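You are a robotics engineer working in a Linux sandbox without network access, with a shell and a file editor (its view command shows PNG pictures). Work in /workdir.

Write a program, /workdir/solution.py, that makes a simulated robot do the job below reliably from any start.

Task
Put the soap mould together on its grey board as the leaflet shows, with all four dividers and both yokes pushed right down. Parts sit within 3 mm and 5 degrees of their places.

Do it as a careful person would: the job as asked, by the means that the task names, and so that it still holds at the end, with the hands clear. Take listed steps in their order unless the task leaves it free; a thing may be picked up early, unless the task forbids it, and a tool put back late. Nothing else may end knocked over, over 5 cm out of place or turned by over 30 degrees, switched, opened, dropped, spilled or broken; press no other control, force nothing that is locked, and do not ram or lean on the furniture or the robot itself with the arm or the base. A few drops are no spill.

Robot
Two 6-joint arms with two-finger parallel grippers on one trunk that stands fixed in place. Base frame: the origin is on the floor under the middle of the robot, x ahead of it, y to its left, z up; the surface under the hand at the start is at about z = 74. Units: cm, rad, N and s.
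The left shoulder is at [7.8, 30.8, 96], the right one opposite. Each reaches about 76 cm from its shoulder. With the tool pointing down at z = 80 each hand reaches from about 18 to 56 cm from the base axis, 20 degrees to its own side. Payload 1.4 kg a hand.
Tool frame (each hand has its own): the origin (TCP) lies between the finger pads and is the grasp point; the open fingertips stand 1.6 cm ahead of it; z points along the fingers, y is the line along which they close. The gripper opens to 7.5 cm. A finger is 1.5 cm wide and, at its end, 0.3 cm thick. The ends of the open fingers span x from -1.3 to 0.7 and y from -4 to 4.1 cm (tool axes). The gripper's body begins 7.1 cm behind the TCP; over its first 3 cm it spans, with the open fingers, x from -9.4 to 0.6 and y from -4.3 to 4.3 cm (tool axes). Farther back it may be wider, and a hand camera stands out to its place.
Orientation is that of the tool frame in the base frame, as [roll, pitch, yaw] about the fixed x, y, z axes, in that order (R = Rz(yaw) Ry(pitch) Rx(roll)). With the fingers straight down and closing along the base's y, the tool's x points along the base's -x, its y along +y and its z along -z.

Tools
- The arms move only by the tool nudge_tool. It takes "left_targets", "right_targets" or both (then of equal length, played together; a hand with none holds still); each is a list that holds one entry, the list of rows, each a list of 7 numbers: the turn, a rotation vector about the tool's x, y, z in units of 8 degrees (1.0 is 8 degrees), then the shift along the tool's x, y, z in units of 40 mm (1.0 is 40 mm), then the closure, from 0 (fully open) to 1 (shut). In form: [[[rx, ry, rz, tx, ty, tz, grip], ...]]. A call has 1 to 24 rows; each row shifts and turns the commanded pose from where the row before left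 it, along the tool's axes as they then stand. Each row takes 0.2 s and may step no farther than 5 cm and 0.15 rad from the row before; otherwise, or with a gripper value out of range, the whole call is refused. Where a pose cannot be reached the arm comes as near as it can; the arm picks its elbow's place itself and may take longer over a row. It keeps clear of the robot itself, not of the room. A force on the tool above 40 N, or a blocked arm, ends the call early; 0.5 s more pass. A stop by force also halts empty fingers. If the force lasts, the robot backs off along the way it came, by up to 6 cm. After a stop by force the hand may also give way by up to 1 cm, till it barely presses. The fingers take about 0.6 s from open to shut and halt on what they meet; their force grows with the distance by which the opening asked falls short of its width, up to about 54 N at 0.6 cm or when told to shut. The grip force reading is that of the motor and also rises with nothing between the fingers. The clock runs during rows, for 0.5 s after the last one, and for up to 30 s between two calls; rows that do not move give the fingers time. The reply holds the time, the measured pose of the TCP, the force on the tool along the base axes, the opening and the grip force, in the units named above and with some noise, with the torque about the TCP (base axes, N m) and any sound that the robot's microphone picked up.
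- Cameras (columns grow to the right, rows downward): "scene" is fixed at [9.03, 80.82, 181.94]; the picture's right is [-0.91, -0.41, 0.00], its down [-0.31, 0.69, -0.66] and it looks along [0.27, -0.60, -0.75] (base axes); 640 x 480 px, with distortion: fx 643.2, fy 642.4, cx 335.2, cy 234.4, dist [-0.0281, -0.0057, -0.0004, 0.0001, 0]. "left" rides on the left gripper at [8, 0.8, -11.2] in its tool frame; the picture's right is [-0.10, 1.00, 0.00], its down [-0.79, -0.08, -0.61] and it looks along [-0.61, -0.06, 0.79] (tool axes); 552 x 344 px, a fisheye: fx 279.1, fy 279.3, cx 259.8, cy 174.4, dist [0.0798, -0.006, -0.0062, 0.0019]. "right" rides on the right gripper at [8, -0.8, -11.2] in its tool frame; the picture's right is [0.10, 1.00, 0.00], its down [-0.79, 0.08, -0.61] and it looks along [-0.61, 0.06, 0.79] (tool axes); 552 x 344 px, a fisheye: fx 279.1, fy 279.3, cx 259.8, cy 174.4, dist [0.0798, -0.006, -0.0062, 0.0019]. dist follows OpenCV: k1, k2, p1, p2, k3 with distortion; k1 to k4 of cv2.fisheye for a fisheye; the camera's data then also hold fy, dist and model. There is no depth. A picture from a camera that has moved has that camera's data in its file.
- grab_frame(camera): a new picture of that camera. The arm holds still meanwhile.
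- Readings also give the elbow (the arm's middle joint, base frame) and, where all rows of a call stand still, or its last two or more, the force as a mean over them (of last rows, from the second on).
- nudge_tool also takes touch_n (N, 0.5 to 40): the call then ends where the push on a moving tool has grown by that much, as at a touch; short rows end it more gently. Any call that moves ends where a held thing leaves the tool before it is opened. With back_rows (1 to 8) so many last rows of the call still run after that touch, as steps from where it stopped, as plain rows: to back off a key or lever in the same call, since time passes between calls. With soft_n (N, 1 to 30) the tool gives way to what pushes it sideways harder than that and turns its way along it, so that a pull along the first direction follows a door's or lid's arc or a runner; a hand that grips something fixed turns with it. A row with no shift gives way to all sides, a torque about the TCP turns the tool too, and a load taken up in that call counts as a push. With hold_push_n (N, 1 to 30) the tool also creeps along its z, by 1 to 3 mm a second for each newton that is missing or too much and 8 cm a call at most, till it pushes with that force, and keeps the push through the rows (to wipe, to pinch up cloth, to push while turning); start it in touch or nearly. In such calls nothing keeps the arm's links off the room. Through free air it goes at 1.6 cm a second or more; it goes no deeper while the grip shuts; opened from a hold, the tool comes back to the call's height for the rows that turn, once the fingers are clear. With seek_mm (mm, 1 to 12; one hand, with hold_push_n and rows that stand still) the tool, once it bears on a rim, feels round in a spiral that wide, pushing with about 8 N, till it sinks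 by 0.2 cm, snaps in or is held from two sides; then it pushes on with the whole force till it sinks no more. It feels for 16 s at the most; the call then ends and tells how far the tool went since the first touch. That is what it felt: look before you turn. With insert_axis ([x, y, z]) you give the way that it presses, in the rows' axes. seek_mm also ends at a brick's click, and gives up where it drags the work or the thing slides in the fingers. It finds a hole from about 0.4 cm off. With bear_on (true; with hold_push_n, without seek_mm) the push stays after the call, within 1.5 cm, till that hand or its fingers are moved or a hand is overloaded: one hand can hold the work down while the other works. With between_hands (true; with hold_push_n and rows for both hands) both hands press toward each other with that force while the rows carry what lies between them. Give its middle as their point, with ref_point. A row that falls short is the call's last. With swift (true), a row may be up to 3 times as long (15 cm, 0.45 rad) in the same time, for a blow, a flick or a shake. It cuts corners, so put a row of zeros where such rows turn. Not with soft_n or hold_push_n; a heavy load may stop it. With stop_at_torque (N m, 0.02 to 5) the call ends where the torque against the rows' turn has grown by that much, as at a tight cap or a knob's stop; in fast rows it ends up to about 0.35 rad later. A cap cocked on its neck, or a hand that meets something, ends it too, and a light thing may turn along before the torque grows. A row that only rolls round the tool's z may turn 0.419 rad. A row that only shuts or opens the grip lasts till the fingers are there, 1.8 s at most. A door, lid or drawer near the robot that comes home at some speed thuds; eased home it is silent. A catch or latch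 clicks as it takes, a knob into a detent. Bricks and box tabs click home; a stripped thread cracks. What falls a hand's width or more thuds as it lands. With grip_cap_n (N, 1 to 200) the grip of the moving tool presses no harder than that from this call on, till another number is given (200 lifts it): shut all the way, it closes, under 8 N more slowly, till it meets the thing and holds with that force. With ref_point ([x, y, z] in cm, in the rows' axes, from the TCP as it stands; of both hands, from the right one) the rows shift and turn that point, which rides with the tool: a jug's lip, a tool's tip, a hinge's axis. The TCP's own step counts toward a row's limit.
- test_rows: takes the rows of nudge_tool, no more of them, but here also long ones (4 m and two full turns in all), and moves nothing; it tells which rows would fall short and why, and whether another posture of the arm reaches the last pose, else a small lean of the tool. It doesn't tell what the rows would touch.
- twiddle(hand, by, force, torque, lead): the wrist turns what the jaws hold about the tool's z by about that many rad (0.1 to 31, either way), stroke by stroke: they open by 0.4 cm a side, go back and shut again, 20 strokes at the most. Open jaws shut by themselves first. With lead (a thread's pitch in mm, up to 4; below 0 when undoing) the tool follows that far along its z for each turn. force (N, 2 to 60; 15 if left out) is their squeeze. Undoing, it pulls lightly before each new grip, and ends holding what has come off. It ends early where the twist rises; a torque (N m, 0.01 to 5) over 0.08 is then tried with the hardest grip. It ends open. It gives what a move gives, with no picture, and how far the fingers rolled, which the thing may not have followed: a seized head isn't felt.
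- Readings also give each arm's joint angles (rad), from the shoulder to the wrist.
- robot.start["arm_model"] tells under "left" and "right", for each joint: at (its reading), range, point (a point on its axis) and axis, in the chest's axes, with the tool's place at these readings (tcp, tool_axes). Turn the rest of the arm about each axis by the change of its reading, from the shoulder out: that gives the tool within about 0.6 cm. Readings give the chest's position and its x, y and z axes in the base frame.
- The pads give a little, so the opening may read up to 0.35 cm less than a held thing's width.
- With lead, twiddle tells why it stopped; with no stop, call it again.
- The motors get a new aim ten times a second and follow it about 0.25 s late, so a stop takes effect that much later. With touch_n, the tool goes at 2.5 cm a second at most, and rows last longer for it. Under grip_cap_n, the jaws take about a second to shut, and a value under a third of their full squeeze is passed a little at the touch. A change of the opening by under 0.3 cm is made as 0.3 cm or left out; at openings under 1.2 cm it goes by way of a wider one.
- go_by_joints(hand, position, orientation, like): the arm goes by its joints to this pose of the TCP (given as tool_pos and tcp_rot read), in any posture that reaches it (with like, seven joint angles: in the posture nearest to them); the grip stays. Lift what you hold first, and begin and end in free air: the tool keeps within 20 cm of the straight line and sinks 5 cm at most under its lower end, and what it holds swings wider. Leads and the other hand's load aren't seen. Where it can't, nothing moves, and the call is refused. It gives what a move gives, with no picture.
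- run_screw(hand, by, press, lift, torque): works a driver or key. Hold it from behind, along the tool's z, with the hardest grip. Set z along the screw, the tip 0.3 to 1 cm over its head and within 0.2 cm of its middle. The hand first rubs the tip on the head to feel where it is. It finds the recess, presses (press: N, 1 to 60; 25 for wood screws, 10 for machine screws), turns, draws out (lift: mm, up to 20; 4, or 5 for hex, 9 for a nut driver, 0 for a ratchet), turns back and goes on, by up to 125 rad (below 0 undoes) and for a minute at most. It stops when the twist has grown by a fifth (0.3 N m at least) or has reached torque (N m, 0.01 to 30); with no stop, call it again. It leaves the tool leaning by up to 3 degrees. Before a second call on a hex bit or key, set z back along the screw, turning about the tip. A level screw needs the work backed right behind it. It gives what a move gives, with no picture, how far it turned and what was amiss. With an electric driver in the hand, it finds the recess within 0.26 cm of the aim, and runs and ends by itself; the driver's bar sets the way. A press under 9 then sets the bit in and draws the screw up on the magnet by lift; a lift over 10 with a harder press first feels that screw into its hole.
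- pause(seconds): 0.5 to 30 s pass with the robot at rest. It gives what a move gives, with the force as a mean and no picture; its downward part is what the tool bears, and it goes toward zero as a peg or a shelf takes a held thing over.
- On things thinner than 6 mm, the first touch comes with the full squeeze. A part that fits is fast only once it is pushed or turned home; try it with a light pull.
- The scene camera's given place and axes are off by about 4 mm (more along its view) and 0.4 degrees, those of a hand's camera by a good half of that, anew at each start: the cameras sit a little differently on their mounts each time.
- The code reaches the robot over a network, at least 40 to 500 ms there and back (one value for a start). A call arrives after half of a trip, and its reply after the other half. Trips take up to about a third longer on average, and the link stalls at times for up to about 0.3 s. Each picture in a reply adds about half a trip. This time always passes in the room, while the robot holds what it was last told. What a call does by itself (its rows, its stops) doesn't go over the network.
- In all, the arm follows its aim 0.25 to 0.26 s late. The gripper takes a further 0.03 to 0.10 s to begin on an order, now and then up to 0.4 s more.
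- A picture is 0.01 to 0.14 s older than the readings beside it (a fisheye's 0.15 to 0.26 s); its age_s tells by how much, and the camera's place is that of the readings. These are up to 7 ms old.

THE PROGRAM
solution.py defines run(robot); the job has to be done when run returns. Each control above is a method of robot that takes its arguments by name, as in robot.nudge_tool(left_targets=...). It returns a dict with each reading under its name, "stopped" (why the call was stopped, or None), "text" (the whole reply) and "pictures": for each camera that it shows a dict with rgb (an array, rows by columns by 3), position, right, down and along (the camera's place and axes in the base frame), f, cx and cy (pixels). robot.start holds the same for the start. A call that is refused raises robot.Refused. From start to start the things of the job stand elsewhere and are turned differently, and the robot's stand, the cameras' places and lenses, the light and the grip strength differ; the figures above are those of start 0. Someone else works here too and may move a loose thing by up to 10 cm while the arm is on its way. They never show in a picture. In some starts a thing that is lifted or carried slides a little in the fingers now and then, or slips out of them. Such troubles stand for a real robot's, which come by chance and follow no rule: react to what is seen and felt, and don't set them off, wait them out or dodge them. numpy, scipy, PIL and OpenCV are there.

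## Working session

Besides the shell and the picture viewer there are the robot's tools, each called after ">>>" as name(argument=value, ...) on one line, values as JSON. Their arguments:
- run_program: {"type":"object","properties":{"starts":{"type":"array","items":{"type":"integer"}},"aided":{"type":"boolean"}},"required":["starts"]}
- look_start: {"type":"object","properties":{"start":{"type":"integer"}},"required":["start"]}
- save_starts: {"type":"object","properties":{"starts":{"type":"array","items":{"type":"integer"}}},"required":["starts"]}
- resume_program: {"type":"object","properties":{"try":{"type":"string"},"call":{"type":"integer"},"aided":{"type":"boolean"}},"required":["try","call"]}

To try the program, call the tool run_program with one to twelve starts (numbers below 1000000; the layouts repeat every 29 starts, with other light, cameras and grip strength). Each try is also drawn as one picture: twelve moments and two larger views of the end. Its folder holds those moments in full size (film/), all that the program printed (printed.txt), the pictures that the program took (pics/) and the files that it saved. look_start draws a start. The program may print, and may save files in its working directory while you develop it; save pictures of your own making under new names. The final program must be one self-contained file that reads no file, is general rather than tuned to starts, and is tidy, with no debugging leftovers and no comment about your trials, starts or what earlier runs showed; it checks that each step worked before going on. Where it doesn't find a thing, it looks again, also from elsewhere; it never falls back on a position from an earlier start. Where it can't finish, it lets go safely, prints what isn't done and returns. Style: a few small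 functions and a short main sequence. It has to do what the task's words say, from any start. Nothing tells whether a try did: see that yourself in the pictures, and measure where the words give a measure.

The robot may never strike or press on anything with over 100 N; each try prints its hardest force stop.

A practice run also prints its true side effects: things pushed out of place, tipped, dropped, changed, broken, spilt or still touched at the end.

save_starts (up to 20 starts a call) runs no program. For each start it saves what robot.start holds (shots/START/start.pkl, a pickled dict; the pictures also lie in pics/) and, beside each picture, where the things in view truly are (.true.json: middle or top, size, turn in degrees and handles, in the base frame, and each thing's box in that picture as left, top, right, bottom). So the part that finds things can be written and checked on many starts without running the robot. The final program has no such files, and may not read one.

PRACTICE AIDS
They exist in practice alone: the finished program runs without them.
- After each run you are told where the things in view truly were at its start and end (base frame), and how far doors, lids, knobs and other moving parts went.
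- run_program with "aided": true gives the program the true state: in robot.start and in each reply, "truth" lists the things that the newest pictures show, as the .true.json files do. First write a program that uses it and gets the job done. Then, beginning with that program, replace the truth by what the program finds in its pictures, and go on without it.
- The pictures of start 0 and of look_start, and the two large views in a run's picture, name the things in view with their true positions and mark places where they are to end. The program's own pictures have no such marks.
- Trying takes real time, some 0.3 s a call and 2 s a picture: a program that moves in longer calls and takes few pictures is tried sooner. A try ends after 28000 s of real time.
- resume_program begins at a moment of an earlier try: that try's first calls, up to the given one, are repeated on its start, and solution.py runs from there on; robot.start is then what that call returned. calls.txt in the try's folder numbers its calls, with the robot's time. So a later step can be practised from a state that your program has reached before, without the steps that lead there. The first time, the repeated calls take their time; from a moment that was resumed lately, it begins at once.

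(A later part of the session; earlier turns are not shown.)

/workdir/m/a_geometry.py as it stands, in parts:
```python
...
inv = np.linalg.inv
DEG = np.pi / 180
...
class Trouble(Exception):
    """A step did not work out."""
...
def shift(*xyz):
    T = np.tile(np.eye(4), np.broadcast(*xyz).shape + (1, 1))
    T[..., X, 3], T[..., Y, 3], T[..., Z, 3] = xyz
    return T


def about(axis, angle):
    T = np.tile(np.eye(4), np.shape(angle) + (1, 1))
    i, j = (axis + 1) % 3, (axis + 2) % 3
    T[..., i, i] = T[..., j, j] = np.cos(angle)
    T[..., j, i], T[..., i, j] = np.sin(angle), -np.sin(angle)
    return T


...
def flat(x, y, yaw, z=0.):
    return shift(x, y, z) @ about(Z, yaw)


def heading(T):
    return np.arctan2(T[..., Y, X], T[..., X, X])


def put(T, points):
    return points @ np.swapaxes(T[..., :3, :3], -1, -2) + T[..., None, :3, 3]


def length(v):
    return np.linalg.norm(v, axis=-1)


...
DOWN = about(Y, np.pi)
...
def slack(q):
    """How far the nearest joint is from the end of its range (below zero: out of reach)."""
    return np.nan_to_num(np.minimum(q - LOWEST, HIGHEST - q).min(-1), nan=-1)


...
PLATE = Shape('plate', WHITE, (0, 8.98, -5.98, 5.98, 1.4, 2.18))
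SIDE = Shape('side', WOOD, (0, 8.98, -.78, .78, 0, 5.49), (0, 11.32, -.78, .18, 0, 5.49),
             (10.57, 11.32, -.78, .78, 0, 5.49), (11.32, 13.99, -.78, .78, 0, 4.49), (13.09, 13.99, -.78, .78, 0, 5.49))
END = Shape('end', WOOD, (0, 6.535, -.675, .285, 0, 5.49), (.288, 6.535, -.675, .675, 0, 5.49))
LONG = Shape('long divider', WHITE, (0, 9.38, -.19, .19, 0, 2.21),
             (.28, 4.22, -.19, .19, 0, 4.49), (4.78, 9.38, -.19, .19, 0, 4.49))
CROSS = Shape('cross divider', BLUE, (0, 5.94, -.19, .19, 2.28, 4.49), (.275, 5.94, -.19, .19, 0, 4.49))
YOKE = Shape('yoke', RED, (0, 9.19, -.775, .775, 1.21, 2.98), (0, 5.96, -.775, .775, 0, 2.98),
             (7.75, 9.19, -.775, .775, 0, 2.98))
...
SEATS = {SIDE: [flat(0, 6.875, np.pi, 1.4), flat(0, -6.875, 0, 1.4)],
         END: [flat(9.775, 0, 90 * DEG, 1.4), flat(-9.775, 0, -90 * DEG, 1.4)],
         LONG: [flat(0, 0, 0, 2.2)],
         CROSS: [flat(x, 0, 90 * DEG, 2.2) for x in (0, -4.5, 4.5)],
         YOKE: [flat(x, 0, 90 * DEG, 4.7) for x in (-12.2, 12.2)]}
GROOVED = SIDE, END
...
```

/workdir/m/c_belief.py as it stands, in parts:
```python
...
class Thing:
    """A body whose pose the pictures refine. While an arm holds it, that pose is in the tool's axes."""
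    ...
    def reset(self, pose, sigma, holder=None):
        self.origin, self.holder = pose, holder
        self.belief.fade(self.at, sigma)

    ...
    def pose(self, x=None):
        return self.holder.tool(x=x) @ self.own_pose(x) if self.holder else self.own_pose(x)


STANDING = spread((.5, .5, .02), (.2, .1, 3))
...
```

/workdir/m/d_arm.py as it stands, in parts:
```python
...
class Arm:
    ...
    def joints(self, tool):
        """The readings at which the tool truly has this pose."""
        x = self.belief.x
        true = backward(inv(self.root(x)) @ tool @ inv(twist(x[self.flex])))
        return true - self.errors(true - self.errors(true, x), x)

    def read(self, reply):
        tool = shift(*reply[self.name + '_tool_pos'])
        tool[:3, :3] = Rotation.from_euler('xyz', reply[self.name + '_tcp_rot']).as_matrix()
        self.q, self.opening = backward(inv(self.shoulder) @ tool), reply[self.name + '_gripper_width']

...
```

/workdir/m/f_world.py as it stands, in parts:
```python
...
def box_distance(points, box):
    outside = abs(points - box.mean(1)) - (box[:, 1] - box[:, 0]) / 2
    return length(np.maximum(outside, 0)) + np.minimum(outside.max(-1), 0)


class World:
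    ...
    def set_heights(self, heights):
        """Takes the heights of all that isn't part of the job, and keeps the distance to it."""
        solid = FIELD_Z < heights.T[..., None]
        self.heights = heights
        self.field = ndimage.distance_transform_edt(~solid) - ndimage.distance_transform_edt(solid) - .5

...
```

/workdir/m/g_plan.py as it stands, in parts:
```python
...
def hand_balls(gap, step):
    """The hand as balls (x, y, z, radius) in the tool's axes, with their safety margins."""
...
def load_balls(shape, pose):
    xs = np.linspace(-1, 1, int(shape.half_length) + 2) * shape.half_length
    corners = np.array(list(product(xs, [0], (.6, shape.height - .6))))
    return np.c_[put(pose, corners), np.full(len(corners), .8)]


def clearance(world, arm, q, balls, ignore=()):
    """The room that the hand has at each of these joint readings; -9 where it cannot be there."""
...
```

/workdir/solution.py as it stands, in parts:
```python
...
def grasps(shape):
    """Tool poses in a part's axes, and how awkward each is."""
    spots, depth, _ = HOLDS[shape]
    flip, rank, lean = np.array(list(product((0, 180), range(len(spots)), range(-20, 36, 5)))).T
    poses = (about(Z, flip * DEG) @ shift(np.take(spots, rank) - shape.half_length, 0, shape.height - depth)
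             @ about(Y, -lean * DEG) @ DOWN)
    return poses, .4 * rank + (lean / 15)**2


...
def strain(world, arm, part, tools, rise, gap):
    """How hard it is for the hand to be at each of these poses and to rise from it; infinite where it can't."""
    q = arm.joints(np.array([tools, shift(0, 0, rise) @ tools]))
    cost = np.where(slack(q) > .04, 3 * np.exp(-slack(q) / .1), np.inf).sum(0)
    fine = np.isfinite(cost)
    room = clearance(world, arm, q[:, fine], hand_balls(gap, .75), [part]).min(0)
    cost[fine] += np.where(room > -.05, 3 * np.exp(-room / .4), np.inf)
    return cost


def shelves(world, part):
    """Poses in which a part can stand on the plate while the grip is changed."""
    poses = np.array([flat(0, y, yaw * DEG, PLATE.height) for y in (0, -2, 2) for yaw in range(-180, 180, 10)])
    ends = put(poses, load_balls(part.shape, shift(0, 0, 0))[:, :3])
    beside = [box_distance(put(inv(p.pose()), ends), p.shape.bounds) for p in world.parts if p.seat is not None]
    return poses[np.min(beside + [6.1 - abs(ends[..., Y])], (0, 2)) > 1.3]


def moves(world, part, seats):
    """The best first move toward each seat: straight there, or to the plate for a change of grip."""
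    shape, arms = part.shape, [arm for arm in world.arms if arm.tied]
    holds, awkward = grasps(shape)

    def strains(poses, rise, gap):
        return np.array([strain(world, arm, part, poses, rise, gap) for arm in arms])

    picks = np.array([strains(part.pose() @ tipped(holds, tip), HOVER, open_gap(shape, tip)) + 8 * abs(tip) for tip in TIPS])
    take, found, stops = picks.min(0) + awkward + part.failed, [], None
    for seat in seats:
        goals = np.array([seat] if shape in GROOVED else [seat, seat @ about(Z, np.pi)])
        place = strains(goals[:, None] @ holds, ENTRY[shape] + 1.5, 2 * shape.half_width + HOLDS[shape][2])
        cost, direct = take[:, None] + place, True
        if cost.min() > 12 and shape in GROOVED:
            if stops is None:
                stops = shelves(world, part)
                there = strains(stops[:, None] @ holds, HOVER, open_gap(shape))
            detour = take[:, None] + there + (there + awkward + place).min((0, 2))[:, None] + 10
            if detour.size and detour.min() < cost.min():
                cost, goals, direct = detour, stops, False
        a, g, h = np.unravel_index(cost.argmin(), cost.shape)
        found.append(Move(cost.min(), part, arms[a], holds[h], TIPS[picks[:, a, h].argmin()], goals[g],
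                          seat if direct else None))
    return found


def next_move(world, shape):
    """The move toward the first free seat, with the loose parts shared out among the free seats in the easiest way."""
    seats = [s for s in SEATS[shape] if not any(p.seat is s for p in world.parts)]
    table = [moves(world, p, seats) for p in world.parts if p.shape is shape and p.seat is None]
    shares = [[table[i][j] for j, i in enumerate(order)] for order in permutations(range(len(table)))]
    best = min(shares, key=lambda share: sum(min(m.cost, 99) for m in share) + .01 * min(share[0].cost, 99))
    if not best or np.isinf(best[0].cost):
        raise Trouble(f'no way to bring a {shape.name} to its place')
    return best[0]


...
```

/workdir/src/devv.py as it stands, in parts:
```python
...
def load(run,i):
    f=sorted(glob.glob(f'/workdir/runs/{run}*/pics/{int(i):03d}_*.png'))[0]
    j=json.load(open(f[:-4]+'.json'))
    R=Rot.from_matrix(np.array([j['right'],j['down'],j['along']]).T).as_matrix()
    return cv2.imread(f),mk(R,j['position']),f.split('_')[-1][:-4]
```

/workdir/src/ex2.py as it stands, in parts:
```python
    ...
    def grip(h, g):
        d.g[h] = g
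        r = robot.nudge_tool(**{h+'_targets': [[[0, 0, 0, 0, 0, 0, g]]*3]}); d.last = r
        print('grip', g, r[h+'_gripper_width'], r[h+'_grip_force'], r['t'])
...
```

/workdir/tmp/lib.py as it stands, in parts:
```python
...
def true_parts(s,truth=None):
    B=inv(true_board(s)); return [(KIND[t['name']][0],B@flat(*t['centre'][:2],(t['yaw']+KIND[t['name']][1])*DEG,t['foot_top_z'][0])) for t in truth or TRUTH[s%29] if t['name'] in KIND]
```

>>> run_program(starts=[14,16,17,19,20,21,22,27], aided=true)

```text
start 14: the program ran to its end; ended at 70 s after 40 calls; force stops 0; side effects: none; picture: runs/012_start14/film.png
truly, at the start (base frame, cm): mould side middle [40.8, 28.1, 76.8], turned -6.0 degrees; mould end middle [29.4, -41.1, 76.7], turned -110.0 degrees; yoke middle [42.8, 20.3, 75.5], turned -81.0 degrees; mould side middle [37.1, 11.9, 76.8], turned 179.0 degrees; mould end middle [28.7, -24.7, 76.7], turned 165.0 degrees; yoke middle [26.5, -1.8, 75.5], turned -170.0 degrees; long divider middle [47.0, -28.3, 76.9], turned 0.0 degrees; cross divider middle [47.0, -32.1, 76.9], turned -90.0 degrees; cross divider middle [47.0, -35.9, 76.9], turned -90.0 degrees; cross divider middle [47.0, -39.7, 76.9], turned -90.0 degrees; leaflet middle [62.6, -5.0, 88.7], turned -90.0 degrees; red coupling middle [25.7, 43.9, 74.9], turned 180.0 degrees; scent can middle [53.7, 38.0, 83.0], turned -90.0 degrees; yellow coupling middle [30.7, 43.9, 74.9], turned 180.0 degrees
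truly, at the end (base frame, cm): mould side middle [40.8, 28.1, 76.8], turned -6.0 degrees; mould end middle [29.4, -41.1, 76.7], turned -110.0 degrees; yoke middle [42.8, 20.3, 75.5], turned -81.0 degrees; mould side middle [37.1, 11.9, 76.8], turned 179.0 degrees; mould end middle [28.7, -24.7, 76.7], turned 165.0 degrees; yoke middle [26.5, -1.8, 75.5], turned -170.0 degrees; long divider middle [47.0, -28.3, 76.9], turned 0.0 degrees; cross divider middle [47.0, -32.1, 76.9], turned -90.0 degrees; cross divider middle [47.0, -35.9, 76.9], turned -90.0 degrees; cross divider middle [47.0, -39.7, 76.9], turned -90.0 degrees; leaflet middle [62.6, -5.0, 88.7], turned -90.0 degrees; scent can middle [53.7, 38.0, 83.0], turned -90.0 degrees; blue coupling middle [40.3, 43.9, 74.9], turned -180.0 degrees; green coupling middle [35.7, 43.9, 74.9], turned 180.0 degrees; yellow coupling middle [30.7, 43.9, 74.9], turned 180.0 degrees; red coupling middle [25.7, 43.9, 74.9], turned 180.0 degrees
10
calls 40 pictures 13 cpu 27

start 16: the program ran to its end; ended at 63 s after 40 calls; force stops 0; side effects: none; picture: runs/012_start16/film.png
truly, at the start (base frame, cm): mould side middle [48.1, 14.1, 76.8], turned 1.0 degrees; mould end middle [40.9, -34.3, 76.7], turned 163.0 degrees; yoke middle [42.8, 31.8, 75.5], turned -58.0 degrees; mould side middle [56.2, 20.1, 76.8], turned 173.0 degrees; mould end middle [40.9, -44.0, 76.7], turned 98.0 degrees; yoke middle [33.9, -0.8, 75.5], turned -7.0 degrees; long divider middle [57.0, -28.3, 76.9], turned 0.0 degrees; cross divider middle [57.0, -32.1, 76.9], turned -90.0 degrees; cross divider middle [57.0, -35.9, 76.9], turned -90.0 degrees; cross divider middle [57.0, -39.7, 76.9], turned -90.0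 degrees; leaflet middle [72.6, -5.0, 88.7], turned -90.0 degrees
truly, at the end (base frame, cm): mould side middle [48.1, 14.1, 76.8], turned 1.0 degrees; mould end middle [40.9, -34.3, 76.7], turned 163.0 degrees; yoke middle [42.8, 31.8, 75.5], turned -58.0 degrees; mould side middle [56.2, 20.1, 76.8], turned 173.0 degrees; mould end middle [40.9, -44.0, 76.7], turned 98.0 degrees; yoke middle [33.9, -0.8, 75.5], turned -7.0 degrees; long divider middle [57.0, -28.3, 76.9], turned 0.0 degrees; cross divider middle [57.0, -32.1, 76.9], turned -90.0 degrees; cross divider middle [57.0, -35.9, 76.9], turned -90.0 degrees; cross divider middle [57.0, -39.7, 76.9], turned -90.0 degrees; scent can middle [63.7, 38.0, 83.0], turned -90.0 degrees; leaflet middle [72.6, -5.0, 88.7], turned -90.0 degrees; blue coupling middle [50.3, 43.9, 74.9], turned -180.0 degrees; green coupling middle [45.7, 43.9, 74.9], turned 180.0 degrees; yellow coupling middle [40.7, 43.9, 74.9], turned 180.0 degrees; red coupling middle [35.7, 43.9, 74.9], turned 180.0 degrees
10
calls 40 pictures 13 cpu 28

start 17: the program ran to its end; ended at 60 s after 40 calls; force stops 0; side effects: none; picture: runs/012_start17/film.png
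truly, at the start (base frame, cm): mould side middle [41.0, 15.9, 76.8], turned 9.0 degrees; mould end middle [31.5, -26.4, 76.7], turned -29.0 degrees; yoke middle [45.1, 31.6, 75.5], turned -110.0 degrees; mould side middle [41.3, 23.4, 76.8], turned 180.0 degrees; mould end middle [40.8, -34.4, 76.7], turned 158.0 degrees; yoke middle [32.1, 0.0, 75.5], turned -10.0 degrees; long divider middle [52.0, -23.3, 76.9], turned 0.0 degrees; cross divider middle [52.0, -27.1, 76.9], turned -90.0 degrees; cross divider middle [52.0, -30.9, 76.9], turned -90.0 degrees; cross divider middle [52.0, -34.7, 76.9], turned -90.0 degrees; leaflet middle [68.1, 0.7, 88.7], turned -89.0 degrees
truly, at the end (base frame, cm): mould side middle [41.0, 15.9, 76.8], turned 9.0 degrees; mould end middle [31.5, -26.4, 76.7], turned -29.0 degrees; yoke middle [45.1, 31.6, 75.5], turned -110.0 degrees; mould side middle [41.3, 23.4, 76.8], turned 180.0 degrees; mould end middle [40.8, -34.4, 76.7], turned 158.0 degrees; yoke middle [32.1, 0.0, 75.5], turned -10.0 degrees; long divider middle [52.0, -23.3, 76.9], turned 0.0 degrees; cross divider middle [52.0, -27.1, 76.9], turned -90.0 degrees; cross divider middle [52.0, -30.9, 76.9], turned -90.0 degrees; cross divider middle [52.0, -34.7, 76.9], turned -90.0 degrees; scent can middle [58.7, 43.0, 83.0], turned -90.0 degrees; leaflet middle [68.1, 0.7, 88.7], turned -89.0 degrees; blue coupling middle [45.3, 48.9, 74.9], turned -180.0 degrees; green coupling middle [40.7, 48.9, 74.9], turned 180.0 degrees; yellow coupling middle [35.7, 48.9, 74.9], turned 180.0 degrees; red coupling middle [30.7, 48.9, 74.9], turned 180.0 degrees
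10
calls 40 pictures 13 cpu 27

start 19: the program ran to its end; ended at 59 s after 40 calls; force stops 0; side effects: none; picture: runs/012_start19/film.png
truly, at the start (base frame, cm): mould side middle [44.6, 14.1, 76.8], turned -180.0 degrees; mould end middle [43.4, -43.1, 76.7], turned -86.0 degrees; yoke middle [48.2, 29.1, 75.5], turned -44.0 degrees; mould side middle [50.5, 18.5, 76.8], turned -180.0 degrees; mould end middle [42.2, -33.9, 76.7], turned -22.0 degrees; yoke middle [37.1, -8.2, 75.5], turned -15.0 degrees; long divider middle [57.0, -28.3, 76.9], turned 0.0 degrees; cross divider middle [57.0, -32.1, 76.9], turned -90.0 degrees; cross divider middle [57.0, -35.9, 76.9], turned -90.0 degrees; cross divider middle [57.0, -39.7, 76.9], turned -90.0 degrees; red coupling middle [35.7, 43.9, 74.9], turned -180.0 degrees; yellow coupling middle [40.7, 43.9, 74.9], turned -180.0 degrees; leaflet middle [71.6, -5.1, 88.7], turned -91.0 degrees; green coupling middle [45.7, 43.9, 74.9], turned -180.0 degrees; blue coupling middle [50.3, 43.9, 74.9], turned -180.0 degrees
truly, at the end (base frame, cm): mould side middle [44.6, 14.1, 76.8], turned -180.0 degrees; mould end middle [43.4, -43.1, 76.7], turned -86.0 degrees; yoke middle [48.2, 29.1, 75.5], turned -44.0 degrees; mould side middle [50.5, 18.5, 76.8], turned -180.0 degrees; mould end middle [42.2, -33.9, 76.7], turned -22.0 degrees; yoke middle [37.1, -8.2, 75.5], turned -15.0 degrees; long divider middle [57.0, -28.3, 76.9], turned 0.0 degrees; cross divider middle [57.0, -32.1, 76.9], turned -90.0 degrees; cross divider middle [57.0, -35.9, 76.9], turned -90.0 degrees; cross divider middle [57.0, -39.7, 76.9], turned -90.0 degrees; scent can middle [63.7, 38.0, 83.0],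 turned -90.0 degrees; leaflet middle [71.6, -5.1, 88.7], turned -91.0 degrees; blue coupling middle [50.3, 43.9, 74.9], turned -180.0 degrees; green coupling middle [45.7, 43.9, 74.9], turned -180.0 degrees; yellow coupling middle [40.7, 43.9, 74.9], turned -180.0 degrees; red coupling middle [35.7, 43.9, 74.9], turned -180.0 degrees
10
calls 40 pictures 13 cpu 28

start 20: the program ran to its end; ended at 63 s after 40 calls; force stops 0; side effects: none; picture: runs/012_start20/film.png
truly, at the start (base frame, cm): mould side middle [42.2, 12.9, 76.8], turned -1.0 degrees; mould end middle [29.8, -40.5, 76.7], turned 178.0 degrees; yoke middle [37.0, 28.3, 75.5], turned 83.0 degrees; mould side middle [44.4, 20.1, 76.8], turned 176.0 degrees; mould end middle [39.7, -39.4, 76.7], turned 36.0 degrees; yoke middle [28.6, -23.2, 75.5], turned 8.0 degrees; long divider middle [52.0, -28.3, 76.9], turned 0.0 degrees; cross divider middle [52.0, -32.1, 76.9], turned -90.0 degrees; cross divider middle [52.0, -35.9, 76.9], turned -90.0 degrees; cross divider middle [52.0, -39.7, 76.9], turned -90.0 degrees; leaflet middle [68.2, -4.7, 88.7], turned -90.0 degrees
truly, at the end (base frame, cm): mould side middle [42.2, 12.9, 76.8], turned -1.0 degrees; mould end middle [29.8, -40.5, 76.7], turned 178.0 degrees; yoke middle [37.0, 28.3, 75.5], turned 83.0 degrees; mould side middle [44.4, 20.1, 76.8], turned 176.0 degrees; mould end middle [39.7, -39.4, 76.7], turned 36.0 degrees; yoke middle [28.6, -23.2, 75.5], turned 8.0 degrees; long divider middle [52.0, -28.3, 76.9], turned 0.0 degrees; cross divider middle [52.0, -32.1, 76.9], turned -90.0 degrees; cross divider middle [52.0, -35.9, 76.9], turned -90.0 degrees; cross divider middle [52.0, -39.7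, 76.9], turned -90.0 degrees; scent can middle [58.7, 38.0, 83.0], turned -90.0 degrees; leaflet middle [68.2, -4.7, 88.7], turned -90.0 degrees; blue coupling middle [45.3, 43.9, 74.9], turned -180.0 degrees; green coupling middle [40.7, 43.9, 74.9], turned 180.0 degrees; yellow coupling middle [35.7, 43.9, 74.9], turned 180.0 degrees; red coupling middle [30.7, 43.9, 74.9], turned 180.0 degrees
10
calls 40 pictures 13 cpu 28

start 21: the program ran to its end; ended at 64 s after 40 calls; force stops 0; side effects: none; picture: runs/012_start21/film.png
truly, at the start (base frame, cm): mould side middle [33.9, 13.3, 76.8], turned 6.0 degrees; mould end middle [32.2, -36.3, 76.7], turned -164.0 degrees; yoke middle [32.4, 31.2, 75.5], turned -92.0 degrees; mould side middle [44.8, 22.6, 76.8], turned -178.0 degrees; mould end middle [27.0, -28.4, 76.7], turned 4.0 degrees; yoke middle [25.3, -4.3, 75.5], turned -4.0 degrees; long divider middle [47.0, -28.3, 76.9], turned 0.0 degrees; cross divider middle [47.0, -32.1, 76.9], turned -90.0 degrees; cross divider middle [47.0, -35.9, 76.9], turned -90.0 degrees; cross divider middle [47.0, -39.7, 76.9], turned -90.0 degrees; leaflet middle [62.6, -5.0, 88.7], turned -90.0 degrees
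truly, at the end (base frame, cm): mould side middle [33.9, 13.3, 76.8], turned 6.0 degrees; mould end middle [32.2, -36.3, 76.7], turned -164.0 degrees; yoke middle [32.4, 31.2, 75.5], turned -92.0 degrees; mould side middle [44.8, 22.6, 76.8], turned -178.0 degrees; mould end middle [27.0, -28.4, 76.7], turned 4.0 degrees; yoke middle [25.3, -4.3, 75.5], turned -4.0 degrees; long divider middle [47.0, -28.3, 76.9], turned 0.0 degrees; cross divider middle [47.0, -32.1, 76.9], turned -90.0 degrees; cross divider middle [47.0, -35.9, 76.9], turned -90.0 degrees; cross divider middle [47.0, -39.7, 76.9], turned -90.0 degrees; scent can middle [53.7, 38.0, 83.0], turned -90.0 degrees; leaflet middle [62.6, -5.0, 88.7], turned -90.0 degrees; blue coupling middle [40.3, 43.9, 74.9], turned -180.0 degrees; green coupling middle [35.7, 43.9, 74.9], turned 180.0 degrees; yellow coupling middle [30.7, 43.9, 74.9], turned 180.0 degrees; red coupling middle [25.7, 43.9, 74.9], turned 180.0 degrees
10
calls 40 pictures 13 cpu 27

start 22: the program ran to its end; ended at 61 s after 40 calls; force stops 0; side effects: none; picture: runs/012_start22/film.png
truly, at the start (base frame, cm): mould side middle [36.7, 13.3, 76.8], turned -6.0 degrees; mould end middle [42.5, -45.6, 76.7], turned -92.0 degrees; yoke middle [31.1, 28.1, 75.5], turned 71.0 degrees; mould side middle [43.8, 21.3, 76.8], turned -179.0 degrees; mould end middle [30.0, -28.1, 76.7], turned 119.0 degrees; yoke middle [24.9, -6.8, 75.5], turned -20.0 degrees; long divider middle [47.0, -28.3, 76.9], turned 0.0 degrees; cross divider middle [47.0, -32.1, 76.9], turned -90.0 degrees; cross divider middle [47.0, -35.9, 76.9], turned -90.0 degrees; cross divider middle [47.0, -39.7, 76.9], turned -90.0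 degrees; leaflet middle [62.6, -5.0, 88.7], turned -90.0 degrees
truly, at the end (base frame, cm): mould side middle [36.7, 13.3, 76.8], turned -6.0 degrees; mould end middle [42.5, -45.6, 76.7], turned -92.0 degrees; yoke middle [31.1, 28.1, 75.5], turned 71.0 degrees; mould side middle [43.8, 21.3, 76.8], turned -179.0 degrees; mould end middle [30.0, -28.1, 76.7], turned 119.0 degrees; yoke middle [24.9, -6.8, 75.5], turned -20.0 degrees; long divider middle [47.0, -28.3, 76.9], turned 0.0 degrees; cross divider middle [47.0, -32.1, 76.9], turned -90.0 degrees; cross divider middle [47.0, -35.9, 76.9], turned -90.0 degrees; cross divider middle [47.0, -39.7, 76.9], turned -90.0 degrees; scent can middle [53.7, 38.0, 83.0], turned -90.0 degrees; leaflet middle [62.6, -5.0, 88.7], turned -90.0 degrees; blue coupling middle [40.3, 43.9, 74.9], turned -180.0 degrees; green coupling middle [35.7, 43.9, 74.9], turned 180.0 degrees; yellow coupling middle [30.7, 43.9, 74.9], turned 180.0 degrees; red coupling middle [25.7, 43.9, 74.9], turned 180.0 degrees
10
calls 40 pictures 13 cpu 27

start 27: the program ran to its end; ended at 64 s after 43 calls; force stops 0; side effects: none; picture: runs/012_start27/film.png
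truly, at the start (base frame, cm): mould side middle [49.0, 11.8, 76.8], turned -4.0 degrees; mould end middle [33.5, -26.3, 76.7], turned 14.0 degrees; yoke middle [40.6, 32.5, 75.5], turned -68.0 degrees; mould side middle [45.7, 19.7, 76.8], turned 170.0 degrees; mould end middle [43.8, -36.3, 76.7], turned -167.0 degrees; yoke middle [33.6, -0.8, 75.5], turned -5.0 degrees; long divider middle [57.0, -28.3, 76.9], turned 0.0 degrees; cross divider middle [57.0, -32.1, 76.9], turned -90.0 degrees; cross divider middle [57.0, -35.9, 76.9], turned -90.0 degrees; cross divider middle [57.0, -39.7, 76.9], turned -90.0 degrees; red coupling middle [35.7, 43.9, 74.9], turned 180.0 degrees
truly, at the end (base frame, cm): mould side middle [49.0, 11.8, 76.8], turned -4.0 degrees; mould end middle [33.5, -26.3, 76.7], turned 14.0 degrees; yoke middle [40.6, 32.5, 75.5], turned -68.0 degrees; mould side middle [45.7, 19.7, 76.8], turned 170.0 degrees; mould end middle [43.8, -36.3, 76.7], turned -167.0 degrees; yoke middle [33.6, -0.8, 75.5], turned -5.0 degrees; long divider middle [57.0, -28.3, 76.9], turned 0.0 degrees; cross divider middle [57.0, -32.1, 76.9], turned -90.0 degrees; cross divider middle [57.0, -35.9, 76.9], turned -90.0 degrees; cross divider middle [57.0, -39.7, 76.9], turned -90.0 degrees; scent can middle [63.7, 38.0, 83.0], turned -90.0 degrees; leaflet middle [72.6, -5.0, 88.7], turned -90.0 degrees; blue coupling middle [50.3, 43.9, 74.9], turned -180.0 degrees; green coupling middle [45.7, 43.9, 74.9], turned 180.0 degrees; yellow coupling middle [40.7, 43.9, 74.9], turned 180.0 degrees; red coupling middle [35.7, 43.9, 74.9], turned 180.0 degrees
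10
calls 43 pictures 14 cpu 27
```

```bash
cd /workdir && cat > m/i_choice.py <<'E'
# ---------------------------------------------------------------- choosing what to do next

# How far from its near end the fingers may take a part and how far below its top (best first), and their play on letting go.
HOLDS = {SIDE: ((9, 7.5, 6), (1.3, .4), 1.6), END: ((4.5, 6, 3), (1.3, .4), 1.6), LONG: ((5.6, 4.3), (1,), 1.6),
         CROSS: ((2.3, 1.6), (.8,), 1.6), YOKE: ((5.6, 4.6), (-.1,), .35)}
ENTRY = {SIDE: 1.15, END: 5.5, LONG: 4.7, CROSS: 4.7, YOKE: 2.2}  # height over its seat at which a part meets the rim
RECEIVERS = {SIDE: None, END: SIDE, LONG: END, CROSS: LONG, YOKE: SIDE}
HOVER = 4.5
# Ways to come down on a part: the hand's sideways lean, the play between the fingers, and how awkward that is.
APPROACHES = [(tip * DEG, play + abs(tip) / 25, abs(tip) / 7 + 4 - 2 * play)
              for play in (2, 1.1) for tip in (0, -10, 10, -20, 20)]
Move = namedtuple('Move', 'cost part arm grasp tip gap goal seat')


def grasps(shape):
    """Tool poses in a part's axes, and how awkward each is."""
    spots, depths, _ = HOLDS[shape]
    flip, spot, depth, lean = np.array(list(product((0, 180), range(len(spots)), range(len(depths)), range(-20, 36, 5)))).T
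    tcp = shift(np.take(spots, spot) - shape.half_length, 0, shape.height - np.take(depths, depth))
    return about(Z, flip * DEG) @ tcp @ about(Y, -lean * DEG) @ DOWN, .4 * spot + 3 * depth + (lean / 15)**2


def tipped(pose, tip):
    """The pose leant about the x axis through its own origin."""
    origin = shift(*np.moveaxis(pose[..., :3, 3], -1, 0))
    return origin @ about(X, tip) @ inv(origin) @ pose


def strain(world, arm, part, tools, rise, play):
    """How hard it is for the hand to be at each of these poses and to rise from it; infinite where it can't."""
    q = arm.joints(np.array([tools, shift(0, 0, rise) @ tools]))
    cost = np.where(slack(q) > .04, 3 * np.exp(-slack(q) / .1), np.inf).sum(0)
    fine = np.isfinite(cost)
    room = clearance(world, arm, q[:, fine], hand_balls(2 * part.shape.half_width + play, .75), [part]).min(0)
    cost[fine] += np.where(room > -.05, 3 * np.exp(-room / .4), np.inf)
    return cost


def shelves(world, part):
    """Poses in which a part can stand on the plate while the grip is changed."""
    poses = np.array([flat(0, y, yaw * DEG, PLATE.height) for y in (0, -2, 2) for yaw in range(-180, 180, 10)])
    ends = put(poses, load_balls(part.shape, shift(0, 0, 0))[:, :3])
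    beside = [box_distance(put(inv(p.pose()), ends), p.shape.bounds) for p in world.parts if p.seat is not None]
    return poses[np.min(beside + [6.1 - abs(ends[..., Y])], (0, 2)) > 1.3]


def ways_in(shape, seat):
    """Poses in which a part may be put into its seat, and how awkward each is. A side may lean, for more reach."""
    if shape is SIDE:
        tips = np.array([0, 3, 5, 7])
        return tipped(seat, tips * DEG), .8 * tips
    flips = np.array([0] if shape is END else [0, np.pi])
    return seat @ about(Z, flips), 0 * flips


def moves(world, part, seats):
    """The best first move toward each seat: straight there, or to the plate for a change of grip."""
    shape, arms = part.shape, [arm for arm in world.arms if arm.tied]
    holds, awkward = grasps(shape)

    def strains(tools, rise, play):
        return np.array([strain(world, arm, part, tools, rise, play) for arm in arms])

    picks = np.array([strains(part.pose() @ tipped(holds, tip), HOVER, play) + extra for tip, play, extra in APPROACHES])
    take, found, stops = (picks.min(0) + awkward + part.failed)[:, None], [], None
    for seat in seats:
        goals, extra = ways_in(shape, seat)
        place = strains(goals[:, None] @ holds, ENTRY[shape] + 1.5, HOLDS[shape][2]) + extra[:, None]
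        cost = take + place
        if cost.min() > 12 and shape in GROOVED:
            if stops is None:
                stops = shelves(world, part)
                there = strains(stops[:, None] @ holds, HOVER, 2)
            detour = take + there + (there + awkward + place.min(1)[:, None]).min((0, 2))[:, None] + 10
            if detour.size and detour.min() < cost.min():
                cost, goals, seat = detour, stops, None
        a, g, h = np.unravel_index(cost.argmin(), cost.shape)
        tip, play, _ = APPROACHES[picks[:, a, h].argmin()]
        found.append(Move(cost.min(), part, arms[a], holds[h], tip, 2 * shape.half_width + play, goals[g], seat))
    return found


def next_move(world, shape):
    """The move toward the first free seat, with the loose parts shared out among the free seats in the easiest way."""
    seats = [s for s in SEATS[shape] if not any(p.seat is s for p in world.parts)]
    table = [moves(world, p, seats) for p in world.parts if p.shape is shape and p.seat is None]
    shares = [[table[i][j] for j, i in enumerate(order)] for order in permutations(range(len(table)))]
    best = min(shares, key=lambda share: sum(min(m.cost, 99) for m in share) + .01 * min(share[0].cost, 99))
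    if np.isinf(best[0].cost):
        raise Trouble(f'no way to bring a {shape.name} to its place')
    return best[0]


E
cat > tmp/t10.py <<'E'
exec(open('/workdir/tmp/lib.py').read())
import os
SH={s.name:s for s in SEATS}
def load_world(s):
    f=glob.glob(f'/workdir/runs/01[12]_start{s}/world.pkl') or [f'/workdir/tmp/world{s}.pkl']
    x,P,origin,H,parts=pickle.load(open(f[0],'rb'))[:5]
    class R: start=pickle.load(open(f'/workdir/shots/{s}/start.pkl','rb'))
    w=World(R); n=len(w.belief.x); w.belief.x=x[:n].copy(); w.stand.origin=origin; w.set_heights(ndimage.grey_opening(H,2))
    for nm,T in parts: w.parts.append(Thing(w.belief,SH[nm],T,STANDING))
    for a in w.arms: a.tied=not(s in(6,23) and a.name=='left'); a.q=a.rest
    return w
def describe(m):
    g=m.grasp; lean=np.arcsin(abs(g[X,Z]))*np.sign(g[X,Z]*-g[X,X])/DEG; sh=m.part.shape
    return '%s%s%.1f/%d%s%s%s%s c%.0f%s'%(sh.name[0],m.arm.name[0].upper(),sh.half_length-abs(g[X,3]),round(lean),' t%d'%round(m.tip/DEG) if m.tip else '',' shallow'*int(abs(sh.height-g[Z,3]-HOLDS[sh][1][0])>.1),' tight'*int(m.gap-2*sh.half_width-abs(m.tip/DEG)/25<1.5),' in%d'%round(-m.goal[Y,Z]/DEG) if m.goal[Y,Z] else '',m.cost,'*' if m.seat is None else '')
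if __name__=='__main__':
  for s in map(int,sys.argv[1:]):
    w=load_world(s); o=[]; t=time.time(); tp=true_parts(s); E=[]
    for p in w.parts:
        T=p.pose(); m=np.pi*(2 if p.shape in GROOVED else 1)
        E.append(min((length(T[:2,3]-U[:2,3]),abs((heading(T)-heading(U)+m/2)%m-m/2)/DEG) for kk,U in tp if kk is p.shape))
    for shape in SEATS:
        for k in range(8):
            if all(p.seat is not None for p in w.parts if p.shape is shape): break
            try: m=next_move(w,shape)
            except Trouble as e: o.append(str(e)); break
            if shape not in (LONG,CROSS) or m.cost>3: o.append(describe(m))
            m.part.reset(m.goal if m.seat is None else m.seat,STANDING); m.part.seat=m.seat
    print(s,np.max(E,0).round(1),'|'.join(o),round(time.time()-t))
E
(python3 tmp/t10.py $(seq 0 14) > tmp/o1.txt & python3 tmp/t10.py $(seq 15 28) > tmp/o2.txt; wait; cat tmp/o1.txt tmp/o2.txt)
```

```text
0 [0.2 0.4] sL6.0/35 in5 c11|sR6.0/10 t-10 c3|eR4.5/10 c1|eR3.0/25 shallow tight c12|yL5.6/5 c2|yR5.6/5 c2 5
1 [0.2 0.4] sL6.0/35 in3 c9|sR9.0/20 c2|eR6.0/0 t-20 c7|eR4.5/20 c2|yL5.6/5 c2|yR5.6/0 c2 7
2 [0.8 0.4] sL6.0/15 c2|sL9.0/0 c0|eR4.5/0 c0|eR4.5/20 c2|yL5.6/0 c2|yR5.6/0 c2 10
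3 [0.2 0.2] sL9.0/10 c2|sL9.0/0 c0|eR4.5/0 c0|eR4.5/5 c0|yL5.6/5 t-20 c5|yR5.6/0 c2 7
4 [0.2 0.4] sL7.5/35 in3 c9|sL9.0/5 c0|eR4.5/15 t-20 c5|eR4.5/20 c2|yL5.6/5 c2|yR5.6/5 c2 5
5 [0.2 0.4] sL6.0/35 in5 c11|sL9.0/5 c1|eR4.5/5 c0|eR3.0/20 c3|yL5.6/10 c2|yR5.6/5 c2 5
6 [0.2 0.3] sR9.0/10 c3|sR9.0/0 c0|eR4.5/0 t-20 c3|eR6.0/-5 t-20 c7|yR5.6/25 t20 c8|yR5.6/0 c1 8
7 [0.1 0.5] sL7.5/10 c1|sR9.0/20 t-10 c4|eR6.0/0 c1|eR4.5/20 c2|yL5.6/5 c2|yR5.6/0 c2 9
8 [0.1 0.6] sL6.0/10 c2|sL9.0/0 c0|eR4.5/0 c0|eR4.5/20 c2|yL5.6/0 c2|yR5.6/0 c1 6
9 [0.1 0.5] sL9.0/15 c3|sL9.0/0 c0|eR6.0/-5 t-20 c8|eR4.5/20 t10 c5|yL5.6/0 c2|yR5.6/0 c2 7
10 [0.2 0.5] sL9.0/15 c3|sL9.0/0 c0|eR4.5/15 t-20 c6|eR4.5/20 c2|yL5.6/0 c1|yR5.6/0 c1 9
11 [0.2 0.5] sR9.0/15 c2|sL9.0/-5 c0|eR6.0/-10 c1|eR4.5/5 c1|yL5.6/0 c1|yR5.6/-5 t10 c5 6
12 [0.1 0.5] sL7.5/15 c2|sL9.0/0 c0|eR4.5/5 t-20 c4|eR4.5/25 c3|yL4.6/10 c2|yR5.6/5 c2 8
13 [0.2 0.3] sL6.0/35 tight in5 c14|sL9.0/5 c0|eR6.0/0 c3|eR4.5/20 c2|yL5.6/5 c2|yR5.6/0 c2 8
14 [0.1 0.6] sL9.0/10 c1|sL9.0/0 c0|eR4.5/0 c0|eR4.5/5 c0|yL5.6/0 c1|yR5.6/0 c1 6
15 [0.2 0.5] sR9.0/5 t-10 tight c5|sL9.0/5 c1|eR4.5/0 c0|eR6.0/10 c2|yL5.6/5 c2|yR5.6/0 c1 6
16 [0.2 0.5] sL6.0/35 in5 c11|sL9.0/5 c0|eR4.5/5 c1|eR3.0/20 t10 c5|yL5.6/5 c2|yR5.6/5 c2 6
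17 [0.2 0.5] sL6.0/10 c2|sL9.0/0 c0|eR4.5/0 c0|eR4.5/0 c11*|eL4.5/5 c0|yL5.6/0 c2|yR5.6/0 c1 12
18 [0.1 0.6] sL7.5/25 c4|sL9.0/0 c1|eR4.5/0 c0|eR4.5/15 c4|yL5.6/0 c2|yR5.6/0 c2 6
19 [0.2 0.4] sR6.0/30 c6|sL9.0/5 c0|eR6.0/5 c1|eR4.5/20 c5|yL5.6/5 c2|yR5.6/5 c2 5
20 [0.2 0.4] sL6.0/20 c3|sL9.0/0 c0|eR4.5/5 c0|eR4.5/15 c1|yL5.6/0 c2|yR5.6/0 c2 11
21 [0.2 0.5] sL9.0/15 c2|sL9.0/0 c0|eR6.0/0 c1|eR4.5/10 c1|yL5.6/0 c2|yR5.6/0 c1 5
22 [0.2 0.5] sL9.0/15 c1|sL9.0/0 c1|eR4.5/0 t-20 c3|eR4.5/5 c0|yL5.6/0 c2|yR5.6/0 c1 9
23 [0.2 0.5] sR9.0/5 c0|sR9.0/0 c0|eR6.0/-10 t-20 c5|eR4.5/-5 c1|yR4.6/30 c6|yR5.6/0 c2 6
24 [0.2 0.6] sL6.0/35 in5 c11|sL9.0/5 c0|eR6.0/0 c1|eR4.5/20 c2|yL5.6/15 t20 c6|yR5.6/0 c2 6
25 [0.1 0.5] sL6.0/20 c5|sL9.0/0 c0|eR4.5/0 c0|eR6.0/10 t-10 shallow c10|yL5.6/0 c2|yR5.6/0 c3 7
26 [0.2 0.6] sL9.0/0 c1|sR9.0/0 c1|eR4.5/0 c1|eR4.5/5 t10 c2|yL5.6/0 c1|yR5.6/-5 c2 7
27 [0.2 0.3] sR6.0/20 t20 c6|sR6.0/10 t-10 c3|eR4.5/5 c0|eR4.5/20 c2|yL5.6/5 c2|yR5.6/0 c2 6
28 [0.2 0.6] sL6.0/10 c2|sL9.0/0 c0|eR4.5/5 c0|eR6.0/25 c5|yL5.6/0 c1|yR5.6/0 c2 8
```

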